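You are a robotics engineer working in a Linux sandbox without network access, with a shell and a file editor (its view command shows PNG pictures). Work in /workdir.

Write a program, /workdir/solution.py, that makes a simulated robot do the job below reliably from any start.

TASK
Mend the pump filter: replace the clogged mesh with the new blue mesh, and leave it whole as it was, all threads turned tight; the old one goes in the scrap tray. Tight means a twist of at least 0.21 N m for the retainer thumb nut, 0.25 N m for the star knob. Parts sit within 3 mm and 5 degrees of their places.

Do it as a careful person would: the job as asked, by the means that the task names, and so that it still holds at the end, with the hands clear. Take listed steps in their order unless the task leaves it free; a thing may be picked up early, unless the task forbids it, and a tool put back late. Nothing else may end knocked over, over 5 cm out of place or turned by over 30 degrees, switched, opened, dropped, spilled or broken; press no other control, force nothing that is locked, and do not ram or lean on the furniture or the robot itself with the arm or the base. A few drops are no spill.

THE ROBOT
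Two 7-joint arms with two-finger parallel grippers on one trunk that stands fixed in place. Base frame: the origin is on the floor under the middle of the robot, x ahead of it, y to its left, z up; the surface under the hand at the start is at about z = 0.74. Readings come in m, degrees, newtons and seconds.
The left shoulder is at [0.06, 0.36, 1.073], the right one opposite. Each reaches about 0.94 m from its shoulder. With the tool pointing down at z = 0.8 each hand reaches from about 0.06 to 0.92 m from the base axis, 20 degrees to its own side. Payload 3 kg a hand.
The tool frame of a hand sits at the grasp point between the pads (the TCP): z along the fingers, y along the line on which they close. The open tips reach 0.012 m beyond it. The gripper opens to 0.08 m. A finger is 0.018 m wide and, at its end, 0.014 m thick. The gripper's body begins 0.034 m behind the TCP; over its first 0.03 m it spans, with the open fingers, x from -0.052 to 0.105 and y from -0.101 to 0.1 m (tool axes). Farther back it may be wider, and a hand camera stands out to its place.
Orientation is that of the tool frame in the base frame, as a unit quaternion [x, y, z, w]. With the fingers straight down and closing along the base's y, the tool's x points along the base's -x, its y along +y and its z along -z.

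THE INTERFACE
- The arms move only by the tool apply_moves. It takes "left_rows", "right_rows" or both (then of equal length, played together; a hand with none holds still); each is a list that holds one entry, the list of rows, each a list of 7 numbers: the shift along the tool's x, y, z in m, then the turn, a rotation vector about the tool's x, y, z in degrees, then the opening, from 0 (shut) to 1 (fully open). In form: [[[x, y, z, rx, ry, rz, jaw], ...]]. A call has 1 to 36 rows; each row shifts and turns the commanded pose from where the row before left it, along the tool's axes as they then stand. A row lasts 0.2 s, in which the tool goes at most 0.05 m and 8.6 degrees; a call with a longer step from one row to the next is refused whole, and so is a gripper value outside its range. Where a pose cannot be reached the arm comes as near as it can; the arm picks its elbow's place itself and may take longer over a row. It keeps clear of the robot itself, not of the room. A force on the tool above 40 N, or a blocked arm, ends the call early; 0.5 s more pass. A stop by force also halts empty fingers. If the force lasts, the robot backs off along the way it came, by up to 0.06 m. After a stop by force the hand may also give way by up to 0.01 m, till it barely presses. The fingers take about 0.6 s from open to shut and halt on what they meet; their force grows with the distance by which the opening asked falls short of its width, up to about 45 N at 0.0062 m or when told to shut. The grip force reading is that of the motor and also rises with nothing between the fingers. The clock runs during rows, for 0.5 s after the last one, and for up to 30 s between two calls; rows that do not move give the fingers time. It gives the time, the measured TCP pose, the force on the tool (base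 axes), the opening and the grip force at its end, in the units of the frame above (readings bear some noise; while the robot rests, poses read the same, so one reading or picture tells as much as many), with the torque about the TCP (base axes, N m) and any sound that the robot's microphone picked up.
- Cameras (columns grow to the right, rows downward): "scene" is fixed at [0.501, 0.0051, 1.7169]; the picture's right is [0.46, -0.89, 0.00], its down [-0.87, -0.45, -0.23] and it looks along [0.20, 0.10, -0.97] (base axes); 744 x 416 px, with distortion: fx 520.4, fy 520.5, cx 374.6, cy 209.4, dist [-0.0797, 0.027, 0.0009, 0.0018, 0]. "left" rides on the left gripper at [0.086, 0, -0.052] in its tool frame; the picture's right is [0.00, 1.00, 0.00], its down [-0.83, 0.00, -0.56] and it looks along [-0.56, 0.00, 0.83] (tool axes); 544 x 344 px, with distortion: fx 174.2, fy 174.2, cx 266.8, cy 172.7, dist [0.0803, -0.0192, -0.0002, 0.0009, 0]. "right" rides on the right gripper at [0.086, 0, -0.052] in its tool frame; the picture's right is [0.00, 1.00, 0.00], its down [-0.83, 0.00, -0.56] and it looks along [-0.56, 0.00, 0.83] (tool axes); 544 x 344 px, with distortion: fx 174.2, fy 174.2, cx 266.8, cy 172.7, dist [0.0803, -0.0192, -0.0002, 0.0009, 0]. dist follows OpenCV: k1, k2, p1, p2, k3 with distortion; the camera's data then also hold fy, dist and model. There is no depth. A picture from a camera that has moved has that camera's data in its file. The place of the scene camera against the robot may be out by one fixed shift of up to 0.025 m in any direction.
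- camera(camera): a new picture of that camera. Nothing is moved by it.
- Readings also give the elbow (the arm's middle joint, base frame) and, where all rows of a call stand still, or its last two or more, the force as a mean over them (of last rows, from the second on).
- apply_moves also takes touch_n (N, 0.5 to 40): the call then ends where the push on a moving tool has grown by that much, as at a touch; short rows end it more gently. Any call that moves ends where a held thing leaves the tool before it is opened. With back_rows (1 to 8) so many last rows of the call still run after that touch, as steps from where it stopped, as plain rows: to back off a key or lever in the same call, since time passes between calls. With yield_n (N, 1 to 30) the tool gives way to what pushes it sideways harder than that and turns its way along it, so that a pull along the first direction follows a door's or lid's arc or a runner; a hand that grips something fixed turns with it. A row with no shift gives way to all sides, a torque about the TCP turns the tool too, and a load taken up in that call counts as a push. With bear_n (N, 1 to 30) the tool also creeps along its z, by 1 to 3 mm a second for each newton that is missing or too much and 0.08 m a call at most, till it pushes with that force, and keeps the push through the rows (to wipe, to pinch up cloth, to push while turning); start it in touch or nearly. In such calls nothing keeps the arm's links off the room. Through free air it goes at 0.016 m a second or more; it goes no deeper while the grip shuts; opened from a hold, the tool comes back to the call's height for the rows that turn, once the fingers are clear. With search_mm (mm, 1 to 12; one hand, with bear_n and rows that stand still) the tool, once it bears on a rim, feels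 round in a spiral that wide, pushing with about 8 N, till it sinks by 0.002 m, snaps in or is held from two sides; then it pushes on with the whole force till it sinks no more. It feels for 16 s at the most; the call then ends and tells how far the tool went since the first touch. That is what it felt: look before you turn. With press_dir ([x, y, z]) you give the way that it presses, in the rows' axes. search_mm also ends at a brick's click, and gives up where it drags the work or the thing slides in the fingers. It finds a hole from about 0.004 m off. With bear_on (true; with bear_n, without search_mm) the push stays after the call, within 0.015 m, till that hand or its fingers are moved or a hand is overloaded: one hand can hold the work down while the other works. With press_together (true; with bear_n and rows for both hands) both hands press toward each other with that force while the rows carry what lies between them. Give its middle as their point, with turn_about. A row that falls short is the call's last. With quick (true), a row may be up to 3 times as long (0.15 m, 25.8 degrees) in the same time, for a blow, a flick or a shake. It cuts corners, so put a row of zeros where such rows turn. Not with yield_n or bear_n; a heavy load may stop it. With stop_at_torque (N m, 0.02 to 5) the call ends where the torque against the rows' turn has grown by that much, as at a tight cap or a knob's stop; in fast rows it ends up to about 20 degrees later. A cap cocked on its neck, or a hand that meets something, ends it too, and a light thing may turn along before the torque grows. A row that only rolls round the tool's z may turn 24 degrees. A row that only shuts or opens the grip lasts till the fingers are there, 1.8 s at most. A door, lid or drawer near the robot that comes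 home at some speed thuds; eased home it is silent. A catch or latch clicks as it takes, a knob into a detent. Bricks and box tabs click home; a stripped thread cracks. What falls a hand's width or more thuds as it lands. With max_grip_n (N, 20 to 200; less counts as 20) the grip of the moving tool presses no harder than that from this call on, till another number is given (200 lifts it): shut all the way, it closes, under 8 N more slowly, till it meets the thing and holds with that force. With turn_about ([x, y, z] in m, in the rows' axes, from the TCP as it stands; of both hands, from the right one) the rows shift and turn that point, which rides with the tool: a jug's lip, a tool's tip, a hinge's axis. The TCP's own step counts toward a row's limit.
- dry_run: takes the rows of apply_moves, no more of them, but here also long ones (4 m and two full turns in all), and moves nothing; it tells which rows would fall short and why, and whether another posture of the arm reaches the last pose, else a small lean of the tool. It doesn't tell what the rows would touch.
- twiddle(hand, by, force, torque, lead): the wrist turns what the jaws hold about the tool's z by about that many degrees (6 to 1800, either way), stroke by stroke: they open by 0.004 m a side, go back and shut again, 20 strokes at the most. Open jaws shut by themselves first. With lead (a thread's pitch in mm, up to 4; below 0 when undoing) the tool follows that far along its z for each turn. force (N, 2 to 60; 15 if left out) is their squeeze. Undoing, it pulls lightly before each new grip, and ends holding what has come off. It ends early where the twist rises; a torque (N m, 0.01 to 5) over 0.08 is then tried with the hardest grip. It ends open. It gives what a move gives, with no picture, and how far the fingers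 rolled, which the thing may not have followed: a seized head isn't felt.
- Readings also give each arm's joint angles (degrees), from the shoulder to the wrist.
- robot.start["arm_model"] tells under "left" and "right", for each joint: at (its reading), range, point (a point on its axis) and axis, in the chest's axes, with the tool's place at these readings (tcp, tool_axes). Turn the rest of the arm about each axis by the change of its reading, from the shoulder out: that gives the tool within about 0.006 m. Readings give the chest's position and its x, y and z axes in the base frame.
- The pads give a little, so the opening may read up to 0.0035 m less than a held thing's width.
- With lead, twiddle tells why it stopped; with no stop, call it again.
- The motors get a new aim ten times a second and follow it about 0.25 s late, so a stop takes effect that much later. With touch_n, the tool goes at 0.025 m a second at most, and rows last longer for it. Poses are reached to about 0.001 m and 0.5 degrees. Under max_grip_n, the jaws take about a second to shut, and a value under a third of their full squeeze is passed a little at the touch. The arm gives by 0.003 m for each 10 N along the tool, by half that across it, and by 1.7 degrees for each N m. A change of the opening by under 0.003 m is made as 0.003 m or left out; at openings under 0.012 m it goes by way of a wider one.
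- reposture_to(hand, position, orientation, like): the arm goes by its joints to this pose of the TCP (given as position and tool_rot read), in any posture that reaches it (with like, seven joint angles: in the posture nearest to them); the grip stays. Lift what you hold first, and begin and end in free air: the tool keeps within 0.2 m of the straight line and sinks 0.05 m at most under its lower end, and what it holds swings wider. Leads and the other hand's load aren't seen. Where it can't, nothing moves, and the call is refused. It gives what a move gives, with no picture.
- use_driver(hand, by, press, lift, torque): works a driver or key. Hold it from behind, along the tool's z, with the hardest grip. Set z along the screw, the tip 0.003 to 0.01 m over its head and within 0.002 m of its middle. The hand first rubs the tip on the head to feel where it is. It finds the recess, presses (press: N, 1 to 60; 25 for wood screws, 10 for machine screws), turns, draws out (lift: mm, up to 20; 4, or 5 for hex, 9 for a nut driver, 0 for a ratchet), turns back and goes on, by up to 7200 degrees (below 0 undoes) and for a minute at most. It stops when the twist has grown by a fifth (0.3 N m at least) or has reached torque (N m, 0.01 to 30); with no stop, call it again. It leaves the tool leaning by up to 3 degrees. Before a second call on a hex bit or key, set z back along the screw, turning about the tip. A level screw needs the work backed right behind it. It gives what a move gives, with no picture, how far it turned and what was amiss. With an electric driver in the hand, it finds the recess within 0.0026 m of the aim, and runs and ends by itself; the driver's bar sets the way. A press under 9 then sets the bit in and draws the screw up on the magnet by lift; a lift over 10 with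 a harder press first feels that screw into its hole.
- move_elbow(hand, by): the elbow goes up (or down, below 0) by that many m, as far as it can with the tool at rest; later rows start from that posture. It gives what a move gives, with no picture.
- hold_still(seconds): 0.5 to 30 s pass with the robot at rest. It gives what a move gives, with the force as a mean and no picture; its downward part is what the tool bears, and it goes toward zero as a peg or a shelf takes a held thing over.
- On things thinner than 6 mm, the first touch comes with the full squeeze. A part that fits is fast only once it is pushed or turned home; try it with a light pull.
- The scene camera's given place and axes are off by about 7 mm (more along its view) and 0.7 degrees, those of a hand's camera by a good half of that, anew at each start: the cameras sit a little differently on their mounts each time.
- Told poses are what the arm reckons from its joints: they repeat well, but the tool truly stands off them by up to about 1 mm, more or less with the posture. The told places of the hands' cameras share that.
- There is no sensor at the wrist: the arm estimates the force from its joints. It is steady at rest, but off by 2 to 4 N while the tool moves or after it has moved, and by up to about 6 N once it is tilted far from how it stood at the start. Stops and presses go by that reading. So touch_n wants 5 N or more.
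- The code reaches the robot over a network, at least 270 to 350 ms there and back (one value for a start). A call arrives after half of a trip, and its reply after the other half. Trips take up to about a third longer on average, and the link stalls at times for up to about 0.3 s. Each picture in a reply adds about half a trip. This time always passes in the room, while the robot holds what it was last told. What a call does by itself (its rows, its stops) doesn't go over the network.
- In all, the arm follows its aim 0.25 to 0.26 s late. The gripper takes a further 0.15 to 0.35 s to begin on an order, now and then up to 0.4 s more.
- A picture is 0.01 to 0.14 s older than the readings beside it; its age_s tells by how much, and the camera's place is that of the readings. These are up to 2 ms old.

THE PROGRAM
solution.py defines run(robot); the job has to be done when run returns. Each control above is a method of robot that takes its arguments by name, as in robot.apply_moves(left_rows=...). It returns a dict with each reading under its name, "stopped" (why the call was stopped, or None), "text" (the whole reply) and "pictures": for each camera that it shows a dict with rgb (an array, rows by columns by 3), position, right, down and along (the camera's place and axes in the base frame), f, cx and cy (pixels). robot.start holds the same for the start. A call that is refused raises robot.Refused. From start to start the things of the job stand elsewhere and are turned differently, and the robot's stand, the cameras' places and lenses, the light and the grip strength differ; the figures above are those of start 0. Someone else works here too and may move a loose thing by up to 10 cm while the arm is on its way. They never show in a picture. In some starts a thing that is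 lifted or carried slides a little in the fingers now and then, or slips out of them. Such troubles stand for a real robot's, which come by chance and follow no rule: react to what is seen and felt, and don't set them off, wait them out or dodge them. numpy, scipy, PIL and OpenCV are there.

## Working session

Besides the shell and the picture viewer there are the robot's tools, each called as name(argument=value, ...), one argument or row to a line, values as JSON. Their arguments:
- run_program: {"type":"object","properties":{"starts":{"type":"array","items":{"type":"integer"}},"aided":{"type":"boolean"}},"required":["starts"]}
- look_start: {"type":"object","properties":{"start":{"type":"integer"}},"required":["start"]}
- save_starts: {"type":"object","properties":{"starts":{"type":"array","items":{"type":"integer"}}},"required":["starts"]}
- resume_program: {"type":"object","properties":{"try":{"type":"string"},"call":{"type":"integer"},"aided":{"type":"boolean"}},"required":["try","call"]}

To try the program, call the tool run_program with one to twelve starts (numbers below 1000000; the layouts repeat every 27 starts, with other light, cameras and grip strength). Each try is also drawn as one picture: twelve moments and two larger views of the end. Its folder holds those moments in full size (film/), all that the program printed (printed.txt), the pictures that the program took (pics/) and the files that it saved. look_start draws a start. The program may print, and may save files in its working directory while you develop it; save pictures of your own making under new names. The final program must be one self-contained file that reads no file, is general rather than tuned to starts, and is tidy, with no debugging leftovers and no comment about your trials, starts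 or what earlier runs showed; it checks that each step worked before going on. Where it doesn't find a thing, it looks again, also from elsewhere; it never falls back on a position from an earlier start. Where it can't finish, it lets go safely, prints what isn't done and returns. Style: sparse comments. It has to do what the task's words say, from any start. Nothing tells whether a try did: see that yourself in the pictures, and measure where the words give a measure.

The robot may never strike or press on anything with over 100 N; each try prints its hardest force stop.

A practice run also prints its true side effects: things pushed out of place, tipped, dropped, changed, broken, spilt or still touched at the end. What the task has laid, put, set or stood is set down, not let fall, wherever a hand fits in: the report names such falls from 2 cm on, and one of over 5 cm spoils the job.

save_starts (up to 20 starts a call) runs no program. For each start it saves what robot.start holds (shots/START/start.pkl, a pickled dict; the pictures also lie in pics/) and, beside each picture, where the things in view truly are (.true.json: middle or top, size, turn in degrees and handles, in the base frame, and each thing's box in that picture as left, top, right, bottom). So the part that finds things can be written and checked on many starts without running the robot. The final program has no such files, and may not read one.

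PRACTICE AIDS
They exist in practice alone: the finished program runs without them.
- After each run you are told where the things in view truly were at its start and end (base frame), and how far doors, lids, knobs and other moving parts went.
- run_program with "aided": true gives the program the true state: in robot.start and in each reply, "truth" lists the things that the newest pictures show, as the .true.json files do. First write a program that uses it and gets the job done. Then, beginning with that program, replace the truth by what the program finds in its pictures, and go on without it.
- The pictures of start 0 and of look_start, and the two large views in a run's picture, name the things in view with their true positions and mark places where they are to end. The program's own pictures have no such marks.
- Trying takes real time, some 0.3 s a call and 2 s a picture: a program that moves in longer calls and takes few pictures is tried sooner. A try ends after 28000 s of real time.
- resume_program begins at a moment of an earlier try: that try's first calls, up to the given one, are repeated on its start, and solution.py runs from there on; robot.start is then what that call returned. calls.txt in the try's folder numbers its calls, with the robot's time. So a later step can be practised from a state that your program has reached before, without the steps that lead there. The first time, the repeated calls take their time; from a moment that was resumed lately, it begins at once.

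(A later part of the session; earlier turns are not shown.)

```bash
cd /workdir && cat src/e_scene.py
```

```text
# ---------------------------------------------------------------- the bench

@dataclass
class Solid:
    """An upright prism on the table, its footprint a rectangle grown by a radius."""
    frame: np.ndarray
    half: tuple
    radius: float
    top: float

    def gap(self, points):
        local = abs((points[..., :2] - self.frame[:2, 3]) @ self.frame[:2, :2]) - self.half
        return np.linalg.norm(np.maximum(local, 0), axis=-1) + np.minimum(local.max(-1), 0) - self.radius


def part_solid(part, frame):
    footprint = flat(*frame[:2, 3], 0, bearing(frame[:3, 2]))
    if lies(frame):
        return Solid(footprint, (part.length / 2, part.radius), 0, frame[2, 3] + part.radius)
    return Solid(footprint, (0, 0), part.radius, frame[2, 3] + part.length / 2)


def clearance(solids, points, radii, tips=0):
    """Room around each set of spheres, up to 0.025. The first tips of them may come closer from above."""
    gain = np.where(np.arange(len(radii)) < tips, 8, 1)
    room = np.minimum((gain * (points[..., 2] - TABLE) - radii).min(1), 0.025)
    lowest = points[..., 2].min(0) - radii
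    for solid in solids:
        low = lowest < solid.top + 0.025
        gaps = np.maximum(solid.gap(points[:, low]), gain[low] * (points[:, low, 2] - solid.top)) - radii[low]
        room = np.minimum(room, gaps.min(1, initial=1))
    return room


class Scene:
    """Where the things were last seen."""

    def __init__(self):
        self.fixtures = {}
        self.leaflet = None
        self.stack = {part: part.seat for part in (OLD_MESH, RETAINER, NUT, BOWL, KNOB)}  # heights on the stud
        self.loose = {}

    @property
    def block(self):
        return self.fixtures["block"]

    def on_stud(self, height):
        return flat(*self.block[:2, 3], height)

    def floors(self):
        shapes = (("board", BOARD, BOARD_TOP), ("tray", TRAY, TRAY_FLOOR), ("block", PLATE, PLATE_TOP),
                  ("block", BODY, BODY_TOP))
        return [Solid(self.fixtures[name], half, 0, top) for name, half, top in shapes if name in self.fixtures]

    def solids(self, without=None, column=True):
        if "block" not in self.fixtures:
            return [Solid(flat(0.75, 0), (0.25, 0.6), 0, STUD_TOP)]
        found = self.floors() + [Solid(self.block, (0.078, 0.013), 0, BODY_TOP)]
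        if column:
            found.append(Solid(self.block, (0, 0), 0.012, STUD_TOP))
            found += [part_solid(part, self.on_stud(height)) for part, height in self.stack.items()]
        if "board" in self.fixtures:
            found += [Solid(self.fixtures["board"] @ flat(x, y), (0, 0), 0.012, BOARD_TOP + 0.012)
                      for x, y in grid((-0.077, 0.077), (-0.077, 0.077))]
        if "tray" in self.fixtures:
            for side in (-1, 1):
                found += [Solid(self.fixtures["tray"] @ flat(side * TRAY[0], 0), (0, TRAY[1]), 0.005, TRAY_RIM),
                          Solid(self.fixtures["tray"] @ flat(0, side * TRAY[1]), (TRAY[0], 0), 0.005, TRAY_RIM)]
        return found + [part_solid(part, frame) for part, frame in self.loose.items() if part is not without]

    def floor(self, points):
        """The points, each at the height of the surface under it."""
        points = np.c_[points[:, :2], np.full(len(points), TABLE)]
        for solid in self.floors():
            points[solid.gap(points) < 0, 2] = solid.top
        return points

    def in_tray(self, frame):
        return frame[2, 3] < TRAY_FLOOR + 0.035 and Solid(self.fixtures["tray"], TRAY, 0, 0).gap(frame[:3, 3]) < -0.012

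    def resting_places(self, part, points, headings):
        """Poses in which a part fits on the points, upright or lying along headings, and how roomy they are."""
        points = self.floor(points)
        upright, lying = attitudes(part, [0])[:2]
        frames = np.vstack([pose(points) @ upright] + [pose(points, turns(h[:, None] * UP)) @ lying for h in headings])
        floors = np.tile(points[:, 2], len(headings) + 1)
        axes = apply(frames, np.outer((-1, 0, 1), UP * part.length / 2))
        room = np.zeros(len(frames))
        for solid in self.solids(part):
            gap = solid.gap(axes).min(1) - part.radius
            wanted = 0.09 if solid.top > BODY_TOP else 0.025
            room += np.where(solid.top > floors, np.where(gap > 0.008, np.minimum(gap - wanted, 0), -np.inf), 0)
        for other, frame in self.loose.items():
            if other is not part:
                room += np.minimum(distance(frames, frame) - 0.04 - part.length, 0)
        return frames[room > -np.inf], room[room > -np.inf]

    def tray_places(self, part, arms):
        points = apply(self.fixtures["tray"], grid(span(0.04, 0.01), span(0.02, 0.01), [0]))
        frames, room = self.resting_places(part, points, [bearing(-arm.outward(points)) for arm in arms])
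        return frames, room - distance(frames, self.fixtures["tray"]) - 0.03 * lies(frames)

    def bench_places(self, part, arms):
        """Places to put a part by: best on the board and near the block, else on the table between fixtures."""
        floors = self.floors()
        corners = np.vstack([apply(floor.frame, box(floor.half, 0, 0)) for floor in floors])
        hull = cv2.convexHull(corners[:, :2].astype(np.float32))
        points = apply(self.fixtures["board"], grid(span(0.7, 0.018), span(0.7, 0.018), [0]))
        between = np.array([cv2.pointPolygonTest(hull, (float(x), float(y)), True) > 0.035 for x, y, _ in points])
        gaps = np.array([floor.gap(points) for floor in floors])
        usable = (gaps[0] < -part.radius - 0.018) | (between & (gaps.min(0) > part.radius + 0.015))
        points = points[usable & (self.leaflet.gap(points) > 0.03)]
        headings = [bearing(side * arm.outward(points)) for arm in arms for side in (-1, 1)]
        frames, room = self.resting_places(part, points, headings if part.length > 2 * part.radius else [])
        return frames, room - 0.15 * distance(frames, self.block) + 0.04 * (floors[0].gap(frames[:, :3, 3]) < 0)


# ---------------------------------------------------------------- choosing grasps

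@dataclass(frozen=True)
class Grasp:
    lean: float     # of the hand from the part's axis; above 0 the camera is on the side of the part's top
    height: float   # of the grip on that axis, from the part's middle
    inset: float = 0.0   # how far the grasp point stays short of the axis
    fits_stud: bool = False

    @property
    def hand(self):
        return pose(self.height * UP, turn(0, self.lean, 0) @ DOWN) @ flat(0, 0, -self.inset)


MESH_GRASPS = (Grasp(42, 0.018, 0.003, True), Grasp(0, 0.022), Grasp(-25, 0.019), Grasp(-45, 0.02, 0.005),
               Grasp(90, 0, 0.002), Grasp(-90, 0, 0.002), Grasp(-65, 0, 0.003))
GRASPS = {
    KNOB: (Grasp(0, 0.0065, 0, True), Grasp(-22, 0.0078)),
    NUT: (Grasp(0, 0.008, 0, True), Grasp(-22, 0.0102)),
    RETAINER: (Grasp(0, 0.0108, 0, True), Grasp(-22, 0.0122)),
    BOWL: (Grasp(0, 0.032, 0, True), Grasp(-12, 0.032, 0, True), Grasp(-45, 0.033), Grasp(135, -0.033),
           Grasp(90, 0), Grasp(-90, 0), Grasp(-65, 0)),
    OLD_MESH: MESH_GRASPS,
    NEW_MESH: MESH_GRASPS,
}


def pre_opening(part):
    return min(2 * part.radius + 0.02, FULL_OPENING)


def stud_lift(part):
    """Rise of a seated part that takes it clear of the stud."""
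    return STUD_TOP - part.foot + (0.02 if part.length > 0.03 else 0.013)


def hand_poses(scene, part, arm, grasp, frames, at_stud):
    """For each pose of the part the easiest pose of the hand, and its ease: -inf where there is none."""
    ups = np.where(lies(frames)[:, None], UP, arm.outward(frames[:, :3, 3]))
    axes = frames[:, :3, 2]
    across = unit(np.cross(axes, ups))
    frames = pose(frames[:, :3, 3], np.stack([np.cross(across, axes), across, axes], -1))
    spins = np.arange(0, 360, 15 if grasp.lean == 0 else 180)
    hands = (frames[:, None] @ pose(rotation=turns(spins[:, None] * UP)) @ grasp.hand).reshape(-1, 4, 4)
    slack = np.minimum(arm.slack(hands), arm.slack(shifted(hands, z=stud_lift(part) if at_stud else 0.06)))
    ease = np.full(len(hands), -np.inf)
    reached = np.flatnonzero(slack > -0.001 * at_stud) if grasp.fits_stud or not at_stud else []
    if len(reached):
        points, radii = arm.outline(hands[reached], pre_opening(part))
        room = clearance(scene.solids(part, not at_stud), points, radii, 8)
        ease[reached] = (np.where(room > 0.006, room, -np.inf) + np.minimum(slack[reached], 0.015)
                         + np.minimum(clearance([scene.leaflet], points[:, 16:], radii[16:]), 0)
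                         - 1e-5 * abs(arm.angles(hands[reached])[1] - arm.roll))
    best = ease.reshape(-1, len(spins)).argmax(1) + np.arange(len(frames)) * len(spins)
    return hands[best], ease[best]


def plan_move(scene, part, source, goal, arms):
    """The next move that takes a part towards its goal, or None: arm, grasp, both hand poses, where it ends.

    Works back from the goal over places on the bench. A part that is put by must be able to come back.
    """
    holds = [(arm, grasp) for arm in arms for grasp in GRASPS[part]]
    costs = 0.003 * np.arange(len(holds))
    sources = np.array([source] + [source @ pose(rotation=DOWN)] * part.two_ended)
    targets, worth = scene.tray_places(part, arms) if goal == "tray" else (scene.on_stud(part.seat)[None], 0)
    starts = [hand_poses(scene, part, *hold, sources, part in scene.stack) for hold in holds]
    ends = [hand_poses(scene, part, *hold, targets, goal != "tray") for hold in holds]
    for depth in range(5):
        values = np.array([ease + worth for _, ease in ends]) - costs[:, None]
        totals = values.max(1) + [ease.max() for _, ease in starts]
        if totals.max() > -np.inf and (depth or goal != "bench"):
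            k = totals.argmax()
            start, end = starts[k][0][starts[k][1].argmax()], ends[k][0][values[k].argmax()]
            return (*holds[k], start, end, "bench" if depth else goal)
        if not depth:
            places, comfort = scene.bench_places(part, arms)
            ends = [hand_poses(scene, part, *hold, places, False) for hold in holds]
        worth = comfort + np.max([ease + value for (_, ease), value in zip(ends, values.max(1))], 0)
    return None
```

```bash
cd /workdir && sed -n 1,330p src/f_job.py
```

```text
# ---------------------------------------------------------------- the job

STEPS = ((KNOB, "bench"), (BOWL, "bench"), (NUT, "bench"), (RETAINER, "bench"), (OLD_MESH, "tray"),
         (NEW_MESH, "stud"), (RETAINER, "stud"), (NUT, "stud"), (BOWL, "stud"), (KNOB, "stud"), (OLD_MESH, "tray"))
GRIP_FORCE = {KNOB: 200, BOWL: 45, NUT: 200, RETAINER: 30, OLD_MESH: 25, NEW_MESH: 25}
TIGHTENING = {KNOB: 0.35, NUT: 0.3}
STROKE = ROLL_HIGH - ROLL_LOW
THREAD_TURNS = 6


class Job:
    def __init__(self, robot):
        self.robot = robot
        self.arms = [Arm(robot, "right"), Arm(robot, "left")]
        self.scene = Scene()
        self.views = []  # the latest pictures
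        self.tight = set()
        self.last_seen = {}  # where parts were when they went missing

    # ------------------------------------------------------------ moving

    def travel(self, arm, target):
        """Go to a pose, passing over everything on the way."""
        for other in self.arms:
            if other is not arm and target is not arm.rest and distance(other.aim, other.rest) > 0.01:
                self.travel(other, other.rest)
        ends = np.array([arm.aim, target])
        tilts, rolls = arm.angles(ends)
        first, last = np.c_[ends[:, :3, 3], tilts, rolls]
        step = 0.025 if arm.load else 0.04
        count = int(max(distance(*ends) / step, np.linalg.norm(tilts[1] - tilts[0]) / 6)) + 1
        extra = np.sign(last[6] - first[6]) * max(abs(last[6] - first[6]) - 6 * count - 10, 0)
        rolled = first + extra * np.eye(7)[6]
        route = np.vstack([np.linspace(first, rolled, int(abs(extra) / 23) + 2 if extra else 1),
                           np.linspace(rolled, last, count + 1)[1:]])
        path = arm.compose(route[:, :3], route[:, 3:6], route[:, 6])

        points, radii = arm.outline(path, arm.opening)
        margin = 0.01
        if arm.load:
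            part = arm.load
            hull = apply(path @ arm.load_pose, drum(part.radius, -part.length / 2, part.length / 2))
            points, radii = np.hstack([points, hull]), np.r_[radii, np.zeros(hull.shape[1])]
            margin = stud_lift(part) + part.foot - STUD_TOP - 0.002
        under = np.full(points.shape[:2], TABLE)
        for solid in self.scene.solids():
            under = np.maximum(under, np.where(solid.gap(points) < radii + 0.025, solid.top, 0))
        needed = route[:, 2] + np.maximum((under + margin + radii - points[..., 2]).max(1), 0)
        needed = np.maximum(needed, np.maximum(np.r_[needed[1:], 0], np.r_[0, needed[:-1]]))
        needed[:len(route) - count] = needed[:len(route) - count].max()
        path[:, 2, 3] = np.minimum(np.maximum.accumulate(needed), np.maximum.accumulate(needed[::-1])[::-1])
        poses = [path[0]] * 2 * int(path[0, 2, 3] > first[2] + 0.001) + list(path[1:])
        poses += [path[-1], target] * int(path[-1, 2, 3] > last[2] + 0.001)
        arm.play(arm.rows(poses, step * 1.2))
        arm.settle()

    def lower(self, arm, target):
        """Go down until something is touched, a little past target at most. Returns the height left."""
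        for _ in range(2):
            height = arm.aim[2, 3] - target[2, 3]
            way = [shifted(target, z=z) for z in (height, min(height, 0.005), -0.001, -0.003, -0.005) if z <= height]
            arm.play(arm.rows(way, 0.005), touch_n=6.5)
            height = arm.pose[2, 3] - target[2, 3]
            if height < 0.002:
                break
        return height

    # ------------------------------------------------------------ looking

    def viewpoint(self, arm, point, away, unlike):
        """The best pose from which to look at a point, with a roll unlike the given ones, or None."""
        extra, lean, roll = grid((0, 0.03, 0.07), (0, 12, 25, 38), range(ROLL_LOW, ROLL_HIGH + 1, 15)).T
        outward = arm.outward(point)
        tilts = lean[:, None] * np.cross(outward, UP)
        hands = arm.compose(point + (away + extra)[:, None] * (turns(tilts) @ UP), tilts, roll)
        solids = self.scene.solids()
        room = clearance(solids, *arm.outline(hands, arm.opening))
        eyes = apply(hands, np.array([[0.086, 0, -0.052]]))
        sight = point + np.linspace(0.1, 0.7, 9)[:, None] * (eyes - point)
        hidden = clearance([solid for solid in solids if solid.gap(point) > 0], sight, np.zeros(9))
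        cost = extra + 0.002 * lean + 0.0001 * abs(roll - arm.roll) + 5 * np.maximum(0.018 - hidden, 0)
        cost += 2 * np.maximum(-clearance([self.scene.leaflet], *arm.outline(hands, arm.opening)), 0)
        for other in unlike:
            cost += 0.003 * np.maximum(85 - abs((roll - other + 180) % 360 - 180), 0)
        cost[(room < 0.012) | (arm.slack(hands) < 0.003)] = np.inf
        return hands[cost.argmin()] if cost.min() < np.inf else None

    def snap(self, arm):
        view = arm.view()
        self.views = self.views[-2:] + [view]
        return view

    def look(self, point, away=0.07, arm=None, unlike=()):
        """A picture of a point, and the arm that took it."""
        for arm in [arm] if arm else self.arms:
            hand = self.viewpoint(arm, point, away, unlike)
            if hand is not None:
                self.travel(arm, hand)
                return self.snap(arm), arm
        raise Mishap("no hand can get a view of the place")

    def look_round(self, point, away, count, arm=None):
        views, rolls = [], []
        for _ in range(count):
            view, arm = self.look(point, away, arm, rolls)
            views.append(view)
            rolls.append(arm.roll)
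        return views, arm

    def overviews(self, first=()):
        """Pictures from high up, of place after place along the bench."""
        middle = self.scene.block[:2, 3] if "block" in self.scene.fixtures else (0.74, -0.08)
        tour = middle + np.array([(0, -0.12), (0, 0.08), (-0.02, -0.32), (-0.02, 0.28), (-0.15, -0.15), (-0.15, 0.1)])
        for x, y in [*first, *tour]:
            yield self.look_round(np.array([x, y, TABLE]), 0.21, 2, self.arms[int(y > 0.12)])[0]

    def find(self, name, views):
        """Find the block, board or tray in the views, or else by looking about."""
        place = find_fixture(views, name)
        tour = self.overviews()
        while place is None:
            views = next(tour, None)
            if views is None:
                raise Mishap(f"the {name} was not found")
            place = find_fixture(views, name)
        self.scene.fixtures[name] = place

    def check_fixture(self, name, arm=None):
        self.find(name, self.look_round(self.scene.fixtures[name][:3, 3] + TABLE * UP, 0.2, 1, arm)[0])

    def column_radius(self):
        return max([0.021] + [part.radius for part in self.scene.stack])

    def measure_block(self, arm=None):
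        """Measure the block's pose from several sides; an arm's first time also finds its camera's error."""
        scene, arm = self.scene, arm or self.arms[0]
        for _ in range(3):
            views, _ = self.look_round(scene.on_stud(STUD_TOP - 0.04)[:3, 3], 0.09, 2 if arm.calibrated else 4, arm)
            block, score = self.fit_block(arm, views, scene.block)
            if score < 0.6:
                self.find("block", views)
                block, score = self.fit_block(arm, views, scene.block)
            moved = distance(block, scene.block)
            LOG("block", block[:2, 3], "%.1f score %.2f moved %.1f" % (bearing(block[:3, 0]), score, moved * 1000))  #DBG
            if score >= 0.6:
                scene.fixtures["block"] = block
                if distance(views[-1].hand, block) < 0.07:
                    arm.mount, arm.calibrated = views[-1].error, True
                    return views
        raise Mishap("the block could not be measured")

    def fit_block(self, arm, views, guess):
        if arm.calibrated:
            return fit_block(views, guess, self.column_radius())[:2]
        block, score, mount = fit_block(views, guess, self.column_radius(), mount=np.zeros(6))
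        if KNOB in self.scene.stack:
            mark = KNOB.bore, self.scene.stack[KNOB] + KNOB.length / 2
            block, score, mount = fit_block(views, block, self.column_radius(), mount=mount, mark=mark)
        LOG("mount", arm.side, mount[:3] * 1000, mount[3:])  #DBG
        return block, score

    def search_floor(self, part, views, centre, reach):
        points = self.scene.floor(grid(span(reach, 0.004), span(reach, 0.004)) + centre)
        for other, frame in self.scene.loose.items():
            if other is not part:
                points = points[part_solid(other, frame).gap(points) > 0]
        in_reach = np.min([np.linalg.norm((points - arm.shoulder)[:, :2], axis=1) for arm in self.arms], 0) < 0.92
        points = points[in_reach & (points[:, 0] > 0.45) & (distance(pose(points), self.scene.block) > 0.025)]
        return search_part(part, views, points)

    def examine(self, part, frame, count):
        """The pose of a loose part from close by, or None if it isn't near the given one."""
        views, rolls, arm = [], [], None
        for _ in range(count + 1):
            self.scene.loose[part] = frame
            view, arm = self.look(frame[:3, 3], 0.06 + part.length / 2, arm, rolls)
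            views.append(view)
            rolls.append(arm.roll)
            found = [fit_resting(part, frame, views, 0.006)] + self.search_floor(part, views, frame[:2, 3], 0.03)
            frame, score = max(found, key=lambda item: item[1])
            LOG("examine", part.name, frame[:3, 3], frame[:3, 2], "scores", np.array([f[1] for f in found[:4]]).round(2))  #DBG
            if score < 0.45 or score > 0.68 and len(views) >= count:
                break
        if score < 0.6:
            self.last_seen[part] = self.scene.loose.pop(part)
            return None
        self.scene.loose[part] = frame
        return frame

    def search(self, part):
        """Look for a loose part: in the latest pictures, where it went missing, and then all over the bench."""
        tried = []
        first = [self.last_seen[part][:2, 3]] if part in self.last_seen else []
        for views in chain([self.views], self.overviews(first)):
            found = self.search_floor(part, views, self.scene.block[:2, 3] - (0.02, 0.1), 0.6)
            LOG("search", part.name, [(f[:3, 3].round(3).tolist(), round(f[2, 2]), round(s, 2)) for f, s in found[:4]])  #DBG
            for guess, score in found[:3]:
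                if score > 0.55 and all(distance(guess, other) > 0.03 for other in tried):
                    tried.append(guess)
                    with suppress(Mishap):
                        if self.examine(part, guess, 2) is not None:
                            return self.scene.loose[part]
                    self.scene.loose.pop(part, None)
        self.last_seen[part] = self.scene.block
        raise Mishap(f"the {part.name} was not found")

    def find_on_stud(self, part):
        views = self.measure_block()
        heights = np.arange(part.seat - 0.003, STUD_TOP + part.length / 2, 0.001)
        options = np.array([self.scene.on_stud(height) for height in heights])
        frame, score = fit_part(part, options, views, (0.0005, 0.0005, 0.002, 0, 0, 0))
        LOG("on stud", part.name, "%.1f mm over seat" % ((frame[2, 3] - part.seat) * 1000),  #DBG
            (frame[:2, 3] - self.scene.block[:2, 3]) * 1000, "score %.2f" % score)  #DBG
        if score < 0.48:
            return None
        self.scene.stack[part] = part.seat if abs(frame[2, 3] - part.seat) < 0.0025 else frame[2, 3]
        return self.scene.on_stud(self.scene.stack[part])

    def locate(self, part, count):
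        """Where a part is now: on the stud, near its last place, or anywhere on the bench."""
        scene, frame = self.scene, None
        if part in scene.loose:
            frame = self.examine(part, scene.loose[part], count)
        elif part in scene.stack or part in self.last_seen and distance(self.last_seen[part], scene.block) < 0.04:
            frame = self.find_on_stud(part)
            if frame is None:
                scene.stack.pop(part, None)
        return self.search(part) if frame is None else frame

    def survey(self):
        self.views = [arm.view(self.robot.start["pictures"][arm.side]) for arm in self.arms]
        first_views = list(self.views)
        self.scene.leaflet = Solid(flat(1.2, 0), (0, 0), 0, TABLE)
        for name in ("block", "board", "tray"):
            self.find(name, first_views)
        self.scene.leaflet = Solid(flat(*self.scene.block[:2, 3] + (0.29, 0)), (0.15, 0.2), 0, TABLE + 0.25)
        self.measure_block()
        self.views = []
        self.check_fixture("board", self.arms[0])
        self.search(NEW_MESH)

    # ------------------------------------------------------------ handling

    def grip(self, arm, part):
        arm.set_opening(0, max_grip_n=GRIP_FORCE[part])
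        width = arm.read("gripper_width")
        if not 2 * part.radius - 0.007 < width < 2 * part.radius + 0.003:
            raise Mishap(f"the fingers missed the {part.name}")

    def reach(self, arm, part, hand, lift):
        """Bring the open fingers down round a part."""
        arm.opening = pre_opening(part)
        self.travel(arm, shifted(hand, z=lift))
        for _ in range(2):
            if not arm.move(hand, 0.005, touch_n=8) or arm.pose[2, 3] < hand[2, 3] + 0.003:
                arm.settle(0.5)
                if abs(arm.aim[2, 3] - hand[2, 3]) > 0.0012:
                    arm.move(hand)
                return
        raise Mishap(f"the fingers met something on the way to the {part.name}")

    def stroke(self, arm, part, angle, **options):
        """Turn a threaded part by an angle, following its thread. Returns whether the torque stopped it."""
        rows = arm.turn_rows(angle, 0, part.pitch * angle / 360)
        return arm.play(rows, **options)

    def wind_back(self, arm, part, height, roll):
        """Let go of a threaded part and take it again at another roll."""
        opening = 2 * part.radius + 0.014
        arm.play([[0] * 6 + [opening]] + arm.turn_rows(arm.sign * (roll - arm.roll), opening))
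        arm.settle()
        arm.move(arm.plumb(self.scene.on_stud(height), roll))
        self.grip(arm, part)

    def draw_up(self, arm, rise, force):
        """Lift what is held, unless it resists; then it is left where it was. Returns whether it came."""
        start = arm.aim
        resists = arm.move(shifted(start, z=rise), 0.003 if rise < 0.02 else 0.005, touch_n=force)
        LOG("draw up", rise, resists, "rose %.1f" % ((arm.pose[2, 3] - start[2, 3]) * 1000), arm.read("wrist_force"))  #DBG
        if resists or arm.pose[2, 3] < start[2, 3] + rise - 0.006 or arm.read("wrist_force")[2] < -11:
            arm.move(start, 0.005)
            return False
        return True

    def unscrew(self, arm, part, grasp):
        height, start = self.scene.stack[part], ROLL_HIGH if arm.sign > 0 else ROLL_LOW
        top = part.seat + THREAD_TURNS * part.pitch
        for _ in range(14):
            self.stroke(arm, part, -STROKE)
            height += part.pitch * STROKE / 360
            if height > top and self.draw_up(arm, 0.014, 8):
                return
            self.wind_back(arm, part, min(height, max(top, self.scene.stack[part])) + grasp.height, start)
        raise Mishap(f"the {part.name} does not come off")

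    def screw_down(self, arm, part, grasp):
        """Run a part down from the start of its thread, and tighten it."""
        start = ROLL_LOW if arm.sign > 0 else ROLL_HIGH
        seat = part.seat + grasp.height
        for left in np.arange(THREAD_TURNS - STROKE / 360, 0.5, -STROKE / 360):
            stopped = self.stroke(arm, part, STROKE, stop_at_torque=0.45)
            LOG("stroke", "%.1f left, height over seat %.1f" % (left, (arm.pose[2, 3] - seat) * 1000), stopped)  #DBG
            self.wind_back(arm, part, seat + left * part.pitch, start)
            if stopped:
                break
        for _ in range(4):
            stopped = arm.call("twiddle", hand=arm.side, by=900, force=25, torque=TIGHTENING[part], lead=part.pitch * 1000)
            arm.aim, arm.opening = arm.pose, min(arm.read("gripper_width"), FULL_OPENING)
            LOG("twiddle", arm.reading["stopped"], "height over seat %.1f" % ((arm.pose[2, 3] - seat) * 1000))  #DBG
            if "torque asked" in stopped:
                self.tight.add(part)
                return
        raise Mishap(f"the {part.name} does not come tight")

    def pick(self, arm, part, grasp, hand):
        scene = self.scene
        threaded = part in scene.stack and part.pitch
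        if threaded:
            hand = arm.plumb(hand, ROLL_HIGH if arm.sign > 0 else ROLL_LOW)
        top = STUD_TOP if part in scene.stack else part_solid(part, scene.loose[part]).top
        self.reach(arm, part, hand, max(top + 0.024 - hand[2, 3], 0.02))
        self.grip(arm, part)
        if threaded:
            self.tight.discard(part)
            self.unscrew(arm, part, grasp)
        scene.stack.pop(part, None)
        scene.loose.pop(part, None)
        arm.load, arm.load_pose = part, np.linalg.inv(grasp.hand)
```

```bash
cd /workdir && sed -n '331,$p' src/f_job.py
```

```text
        self.lift_off(arm)

    def lift_off(self, arm):
        """Draw the held part straight up if it is on the stud."""
        part, frame = arm.load, arm.aim @ arm.load_pose
        rise = part.seat + stud_lift(part) - frame[2, 3]
        if rise > 0.001 and distance(frame, self.scene.block) < 0.015 and not self.draw_up(arm, rise, 13):
            self.scene.stack[part] = frame[2, 3]
            self.let_go(arm, part)
            raise Mishap(f"the {part.name} sticks on the stud")

    def let_go(self, arm, part):
        arm.load = None
        arm.set_opening(pre_opening(part))

    def put_down(self, arm, hand):
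        part = arm.load
        self.travel(arm, shifted(hand, z=0.03))
        arm.view(); LOG("in hand", part.name, (arm.pose @ arm.load_pose)[:3, 3])  #DBG
        height = self.lower(arm, hand)
        LOG("put down", part.name, "height %.1f" % (height * 1000))  #DBG
        self.scene.loose[part] = hand @ arm.load_pose
        self.let_go(arm, part)

    def put_on_stud(self, arm, grasp, hand):
        scene, part = self.scene, arm.load
        if part.pitch:
            hand = arm.plumb(hand, ROLL_LOW if arm.sign > 0 else ROLL_HIGH)
        self.travel(arm, shifted(hand, z=stud_lift(part)))
        view = arm.view()
        LOG("in hand", part.name, (arm.pose @ arm.load_pose)[:3, 3])  #DBG
        view.hide(apply(view.hand @ arm.load_pose, drum(part.radius, -part.length / 2, part.length / 2)))
        block, score = self.fit_block(arm, [view], scene.block)
        LOG("hover block", (block[:2, 3] - scene.block[:2, 3]) * 1000, "score %.2f" % score)  #DBG
        if score < 0.4 or distance(block, scene.block) > 0.005:
            raise Mishap("the block is not where it was")
        tip = STUD_TOP - part.foot
        if not arm.move(shifted(hand, z=tip + 0.003), 0.004, touch_n=7):
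            arm.settle(0.5)
        height = self.lower(arm, hand)
        LOG("put on stud", part.name, "height %.1f" % (height * 1000))  #DBG
        if height > THREAD_TURNS * part.pitch + 0.003:
            arm.play([[0] * 7] * 3, bear_n=8, search_mm=4, press_dir=(-UP @ arm.aim[:3, :3]).tolist())
            height = self.lower(arm, shifted(arm.aim, z=hand[2, 3] - arm.aim[2, 3]))
            LOG("after search", part.name, "height %.1f" % (height * 1000))  #DBG
        if height > tip - 0.0015:
            raise Mishap(f"the {part.name} does not go onto the stud")
        scene.stack[part], arm.load = part.seat, None
        if part.pitch:
            self.screw_down(arm, part, grasp)
        self.let_go(arm, part)

    def recover(self):
        """Set down whatever is held, and open the fingers."""
        for arm in self.arms:
            if arm.load:
                self.lift_off(arm)
                self.put_down(arm, arm.haven)
            elif arm.opening < 0.045:
                arm.set_opening(min(max(arm.read("gripper_width") + 0.02, 0.046), FULL_OPENING))

    def note_slip(self):
        for arm in self.arms:
            if arm.load:
                self.last_seen[arm.load] = arm.pose @ arm.load_pose
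                arm.load, self.views = None, []

    def arrived(self, part, frame, goal):
        if part in self.scene.stack:
            return goal == "stud" and self.scene.stack[part] == part.seat and (part in self.tight or not part.pitch)
        return goal == "bench" or goal == "tray" and self.scene.in_tray(frame)

    def advance(self, part, goal):
        """Make the next move with a part, or return True if it is where it belongs."""
        frame = self.locate(part, 2 if goal == "stud" else 1)
        LOG("@ bring", part.name, goal, frame[:3, 3])  #DBG
        if self.arrived(part, frame, goal):
            return True
        if goal == "tray":
            self.check_fixture("tray")
            frame = self.locate(part, 2)
        on_stud = part in self.scene.stack
        stage = "bench" if on_stud and goal == "stud" else goal
        plan = (plan_move(self.scene, part, frame, stage, self.arms[:1])
                or plan_move(self.scene, part, frame, stage, self.arms))
        if plan is None:
            self.last_seen[part] = self.scene.loose.pop(part, frame)
            raise Mishap(f"no hand can move the {part.name} from where it is")
        arm, grasp, start, end, place = plan
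        LOG("@ plan", arm.side, grasp, start[:3, 3], end[:3, 3], place)  #DBG
        arm.haven = end if on_stud else start
        self.pick(arm, part, grasp, start)
        if place == "stud":
            self.put_on_stud(arm, grasp, end)
        else:
            self.put_down(arm, end)
        return False

    def bring(self, part, goal):
        """Move a part to the bench, the tray or its seat on the stud, and see that it is there."""
        troubled, mishaps = False, 0
        for _ in range(20):
            try:
                if troubled:
                    self.recover()
                    if goal == "stud" and part in self.scene.loose:
                        self.measure_block()
                    troubled = False
                if self.advance(part, goal):
                    return
            except Mishap as mishap:
                print(f"{part.name}: {mishap}")
                LOG("@ MISHAP", part.name, mishap)  #DBG
                if isinstance(mishap, Slip):
                    self.note_slip()
                troubled, mishaps = True, mishaps + 1
                if mishaps > 5:
                    break
        raise Mishap(f"the {part.name} could not be brought to the {goal}")

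    def withdraw(self):
        with suppress(Mishap, self.robot.Refused):
            self.recover()
        for arm in self.arms:
            with suppress(Mishap, self.robot.Refused):
                self.travel(arm, arm.rest)


def run(robot):
    robot = Spy(robot)  #DBG
    job = Job(robot)
    steps = list(STEPS)
    try:
        job.survey()
        while steps:
            job.bring(*steps[0])
            steps.pop(0)
        print("The filter is mended.")
    except (Mishap, robot.Refused) as trouble:
        print(f"Stopped: {trouble}. Not done:", ", ".join(f"{part.name} to the {goal}" for part, goal in steps))
    job.withdraw()
```

```bash
cd /workdir && cat src/b_vision.py
```

```text
# ---------------------------------------------------------------- pictures

PLATE_CONTRAST = np.array([-1.2, -0.2, 0.8])  # weights of log red, green and blue


def ramp(value, middle, width):
    return np.clip((value - middle) / width, -1, 1)


class View:
    """A hand camera's picture, with colour and edge maps and the camera's corrected pose."""

    def __init__(self, picture, hand, opening, mount):
        self.hand = hand
        self.told = pose(picture["position"], np.array([picture[k] for k in ("right", "down", "along")]).T)
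        self.focal = np.array([picture["f"], picture.get("fy", picture["f"])])
        self.centre = np.array([picture["cx"], picture["cy"]])
        self.lens = np.asarray(picture.get("dist", np.zeros(5)))
        self.mount(mount)

        self.log = np.log(cv2.GaussianBlur(picture["rgb"].astype(np.float32), (0, 0), 0.8) + 25)
        red, green, blue = cv2.split(self.log)
        light = self.log.mean(2)
        greenish = (red < green) & (abs(blue - red) < 0.2) & (light > 4.4)
        light = light - np.median(light[greenish] if greenish.sum() > 2000 else light)
        plain = ramp(abs(blue - red), 0.27, -0.1)
        dx, dy = (cv2.Sobel(self.log, -1, *order, scale=1 / 8) for order in ((1, 0), (0, 1)))
        xx, xy, yy = (dx * dx).sum(2), (dx * dy).sum(2), (dy * dy).sum(2)
        self.direction = ((xx - yy) + 2j * xy) / (xx + yy + 0.04 ** 2)
        spot = cv2.morphologyEx(light, cv2.MORPH_BLACKHAT, np.ones((13, 13), np.uint8))
        self.colour = {
            "blue": ramp(blue - red, 0.27, 0.12),
            "tan": np.minimum(ramp(red - blue, 0.24, 0.1), ramp(red - green, 0.04, 0.05)),
            "brass": np.minimum(ramp(red - blue, 0.22, 0.1), ramp(red - green, 0.33, -0.08)),
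            "rust": ramp(red - green, 0.28, 0.1),
            "dark": np.minimum(ramp(light, 0.0, -0.25), plain),
            "glossy": np.minimum(np.maximum(ramp(light, 0.0, -0.25), 0.3), plain),
            "pale": np.minimum(ramp(light, -0.05, 0.2), plain),
            "metal": ramp(blue - red, 0.25, -0.1) * 0.5,
            "hole": cv2.dilate(np.maximum(ramp(spot, 0.3, 0.15), ramp(light, -0.7, -0.25)), None),
            "edge": cv2.dilate(ramp(np.sqrt(xx + yy), 0.05, 0.03), None),
            "table": np.minimum.reduce([ramp(red - green, 0.01, -0.03), ramp(abs(light + 0.15), 0.45, -0.1),
                                        ramp(abs(blue - red), 0.22, -0.1)]),
        }

        self.clear = np.zeros(light.shape, np.uint8)
        self.clear[3:-3, 3:-3] = 1
        self.hide(apply(hand, grid((0.018, -0.02), span(0.1, 0.02), (-0.034, -0.05))))
        for side in (-1, 1):
            for inner, outer, front, back in ((0.0, 0.014, 0.012, -0.011), (0.009, 0.03, -0.004, -0.034)):
                across = side * (opening / 2 + np.array([inner, outer]))
                self.hide(apply(hand, grid((-0.009, 0.009), across, (front, back))), margin=2)

    def mount(self, error):
        self.error = error
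        self.frame = self.told @ pose(error[:3], turn(*error[3:6]))

    def project(self, points):
        local = (points - self.frame[:3, 3]) @ self.frame[:3, :3]
        depth = np.maximum(local[..., 2], 1e-4)
        x, y = local[..., 0] / depth, local[..., 1] / depth
        k1, k2, p1, p2, k3 = self.lens
        r2 = np.minimum(x * x + y * y, 3.6)
        gain = 1 + r2 * (k1 + r2 * (k2 + r2 * k3)) + 2 * (p1 * y + p2 * x)
        return np.stack([x * gain + p2 * r2, y * gain + p1 * r2], -1).clip(-20, 20) * self.focal + self.centre

    def hide(self, points, margin=3, mask=None):
        """Mask the outline of a convex solid."""
        mask = self.clear if mask is None else mask
        hull = cv2.convexHull(self.project(points).round().astype(np.int32))
        cv2.fillConvexPoly(mask, hull, 0)
        cv2.polylines(mask, [hull], True, 0, 2 * margin - 1)
        return mask

    def read(self, image, pixels):
        index = pixels.round().astype(int)
        return image[index[..., 1].clip(0, len(image) - 1), index[..., 0].clip(0, image.shape[1] - 1)]

    def trace(self, points, tangents):
        """Pixels and unit normals of contour points."""
        pixels = self.project(points)
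        along = self.project(points + 1e-4 * tangents) - pixels
        return pixels, unit(along[..., ::-1] * (1, -1))

    def snap(self, pixels, normals, reach, channel):
        """Offset along each normal to the strongest edge near by, and the edge's strength."""
        steps = span(reach + 1, 0.5)
        line = (pixels[:, None] + steps[:, None] * normals[:, None]).astype(np.float32)
        profile = cv2.remap(self.log, line[..., 0], line[..., 1], cv2.INTER_CUBIC)
        slope = profile[:, 2:] - profile[:, :-2]
        strength = np.linalg.norm(slope, axis=2) if channel is None else abs(slope @ channel)
        steps = steps[1:-1]
        peak = (strength[:, 1:-1] >= strength[:, :-2]) & (strength[:, 1:-1] > strength[:, 2:])
        worth = peak * strength[:, 1:-1] * np.exp(-0.5 * (steps[1:-1] / reach) ** 2)
        rows, best = np.arange(len(pixels)), worth.argmax(1) + 1
        before, at, after = (strength[rows, best + k] for k in (-1, 0, 1))
        fine = 0.25 * (after - before) / np.maximum(2 * at - before - after, 1e-6)
        return steps[best] + fine.clip(-0.5, 0.5), at * peak[rows, best - 1]


def fit_edges(views, contours, start, spread, reaches, channel=None):
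    """Fit parameters so that contours(parameters, view) lie on edges in the pictures.

    contours gives pixels, normals and a weight for each point; spread is the uncertainty of start.
    Returns the parameters and the share of the visible contour that lies on an edge.
    """
    start, spread = np.asarray(start, float), np.asarray(spread, float)
    state, share = np.zeros(len(start)), 0.0

    def measure(trial):
        found = [contours(start + trial * spread, view) for view in views]
        return [np.concatenate(column) for column in zip(*found)], found

    for reach in reaches:
        (pixels, normals, weights), found = measure(state)
        snapped = [view.snap(f[0], f[1], reach, channel) for view, f in zip(views, found)]
        offsets, strengths = (np.concatenate(column) for column in zip(*snapped))
        trust = weights * strengths ** 2 / (strengths ** 2 + 0.03 ** 2)
        slopes = np.array([((measure(state + 0.01 * axis)[0][0] - pixels) * normals).sum(1) / 0.01
                           for axis in np.eye(len(start))]).T
        step = np.zeros(len(start))
        for _ in range(4):
            weighted = slopes.T * (trust / (1 + ((offsets - slopes @ step) / (0.3 * reach)) ** 2))
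            step = np.linalg.solve(weighted @ slopes + np.eye(len(start)), weighted @ offsets - state)
        state = state + step
        on_edge = (abs(offsets - slopes @ step) < 0.8) & (strengths > 0.02)
        share = (weights * on_edge).sum() / max(weights.sum(), 20)
    return start + state * spread, share


def find_pattern(views, height, fields, yaws, farthest):
    """Best place and score of a flat pattern of fields (colour, half sizes, shift in x, weight).

    Each field leaves out what the fields before it cover.
    """
    cell = 0.004
    xs, ys = np.arange(0.3, 1.25, cell), np.arange(-0.9, 0.9, cell)
    pixels = [view.project(grid(xs, ys, (height,))) for view in views]
    clear = np.array([view.read(view.clear, p) for view, p in zip(views, pixels)], np.float32)
    clear /= np.maximum(clear.sum(0), 1)
    images = [(clear * [view.read(view.colour[field[0]], p) for view, p in zip(views, pixels)]).sum(0)
              for field in fields]
    side = span(max(np.hypot(half[0] + shift, half[1]) for _, half, shift, _ in fields), cell)
    best = (None, -np.inf)
    for yaw in yaws:
        local = grid(side, side) @ turn(0, 0, yaw)[:2, :2]
        score, taken = 0.0, np.zeros(len(local), bool)
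        for image, (_, half, shift, weight) in zip(images, fields):
            inside = (abs(local - (shift, 0)) < half).all(1) & ~taken
            taken |= inside
            if weight:
                kernel = (inside * weight / inside.sum()).reshape(len(side), -1)
                score += cv2.filter2D(image.reshape(len(xs), -1), -1, kernel, borderType=cv2.BORDER_CONSTANT)
        i, j = np.unravel_index(score[xs < farthest].argmax(), score.shape)
        if score[i, j] > best[1]:
            best = (flat(xs[i], ys[j], 0, yaw), score[i, j])
    return best


def find_fixture(views, name):
    """Place of the block, board or tray: a rectangle of its colour with table all round, or None."""
    colour, height, half, hollow, border, farthest = {
        "block": ("blue", PLATE_TOP, PLATE, (0.05, 0.036), 0.016, 0.93),
        "board": ("tan", BOARD_TOP, BOARD, (0.1, 0.11), 0.02, 1.05),
        "tray": ("tan", (TABLE + TRAY_RIM) / 2, TRAY, (0.04, 0.02), 0.035, 1.05),
    }[name]
    fields = [(colour, hollow, 0, 0), (colour, half, 0, 0.5), ("table", np.add(half, border), 0, 0.5)]
    place, score = find_pattern(views, height, fields, range(-90, 90, 3), farthest)
    LOG("fixture", name, place[:2, 3], round(bearing(place[:3, 0])), "%.2f" % score)  #DBG
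    return place if score > 0.25 else None


# ---------------------------------------------------------------- the filter block

def block_contours(block, view, swell, masks, mark):
    """The outline of the blue plate, the rim of the bright body and the mark: a circle on the stud."""
    eye = apply(np.linalg.inv(block), view.frame[None, :3, 3])[0]
    points, tangents, kinds = [], [], []
    for kind, (half, z) in enumerate(((PLATE, PLATE_TOP), (BODY, BODY_TOP - 0.002))):
        for normal in np.array([(1, 0, 0), (0, 1, 0), (-1, 0, 0), (0, -1, 0)]):
            tangent = np.cross(UP, normal)
            out, along = abs(normal[:2]) @ half, abs(tangent[:2]) @ half
            steps = span(along - 0.006, 0.004)
            drop = swell[2] if kind == 0 and eye @ normal > out else 0.0
            points.append(normal * (out + swell[kind]) + steps[:, None] * tangent + (z - drop) * UP)
            tangents += [tangent] * len(steps)
            kinds += [kind] * len(steps)
    if mark:
        points.append(circle(mark[0] + swell[3], mark[1], 48))
        tangents += list(np.cross(UP, circle(1, 0, 48)))
        kinds += [2] * 48
    pixels, normals = view.trace(apply(block, np.vstack(points)), np.array(tangents) @ block[:3, :3].T)
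    return pixels, normals, np.choose(kinds, [view.read(mask, pixels) for mask in masks]).astype(float)


def block_masks(block, view, column):
    body = view.hide(apply(block, drum(column, BODY_TOP, STUD_TOP + 0.005)), mask=view.clear.copy())
    plate = view.hide(apply(block, box(BODY, PLATE_TOP, BODY_TOP)), mask=body.copy())
    view.hide(apply(block, box((0.076, 0.011), PLATE_TOP + 0.008, BODY_TOP - 0.006)), mask=plate)
    for side in (-1, 1):
        view.hide(apply(block, box((0.008, 0.011), BODY_TOP - 0.02, BODY_TOP) + (side * 0.049, 0, 0)), mask=body)
    return plate, body, view.clear


def fit_block(views, block, column, spread=0.004, mount=None, mark=None):
    """Refine the block's pose and, if one is given, the camera's mount error.

    column is the radius of what stands on the stud. Returns the pose, its score and the mount error.
    """
    size = 7 if mount is None else 13
    values = np.r_[block[:2, 3], bearing(block[:3, 0]), 0, 0, 0.003, 0, np.zeros(6) if mount is None else mount][:size]
    spreads = np.r_[spread, spread, spread * 700, 0.0005, 0.0005, 0.003, 0.0005, [0.004] * 3, [0.5] * 3][:size]

    def contours(trial, view):
        if mount is not None:
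            view.mount(trial[7:])
        return block_contours(flat(*trial[:2], 0, trial[2]), view, trial[3:7], masks[view], mark)

    for reaches in ((7, 5, 4), (3, 2, 1.5)):
        masks = {view: block_masks(block, view, column) for view in views}
        values, share = fit_edges(views, contours, values, spreads, reaches, PLATE_CONTRAST)
        block = flat(*values[:2], 0, values[2])
        for view in views:
            contours(values, view)
    return block, share, values[7:]
```

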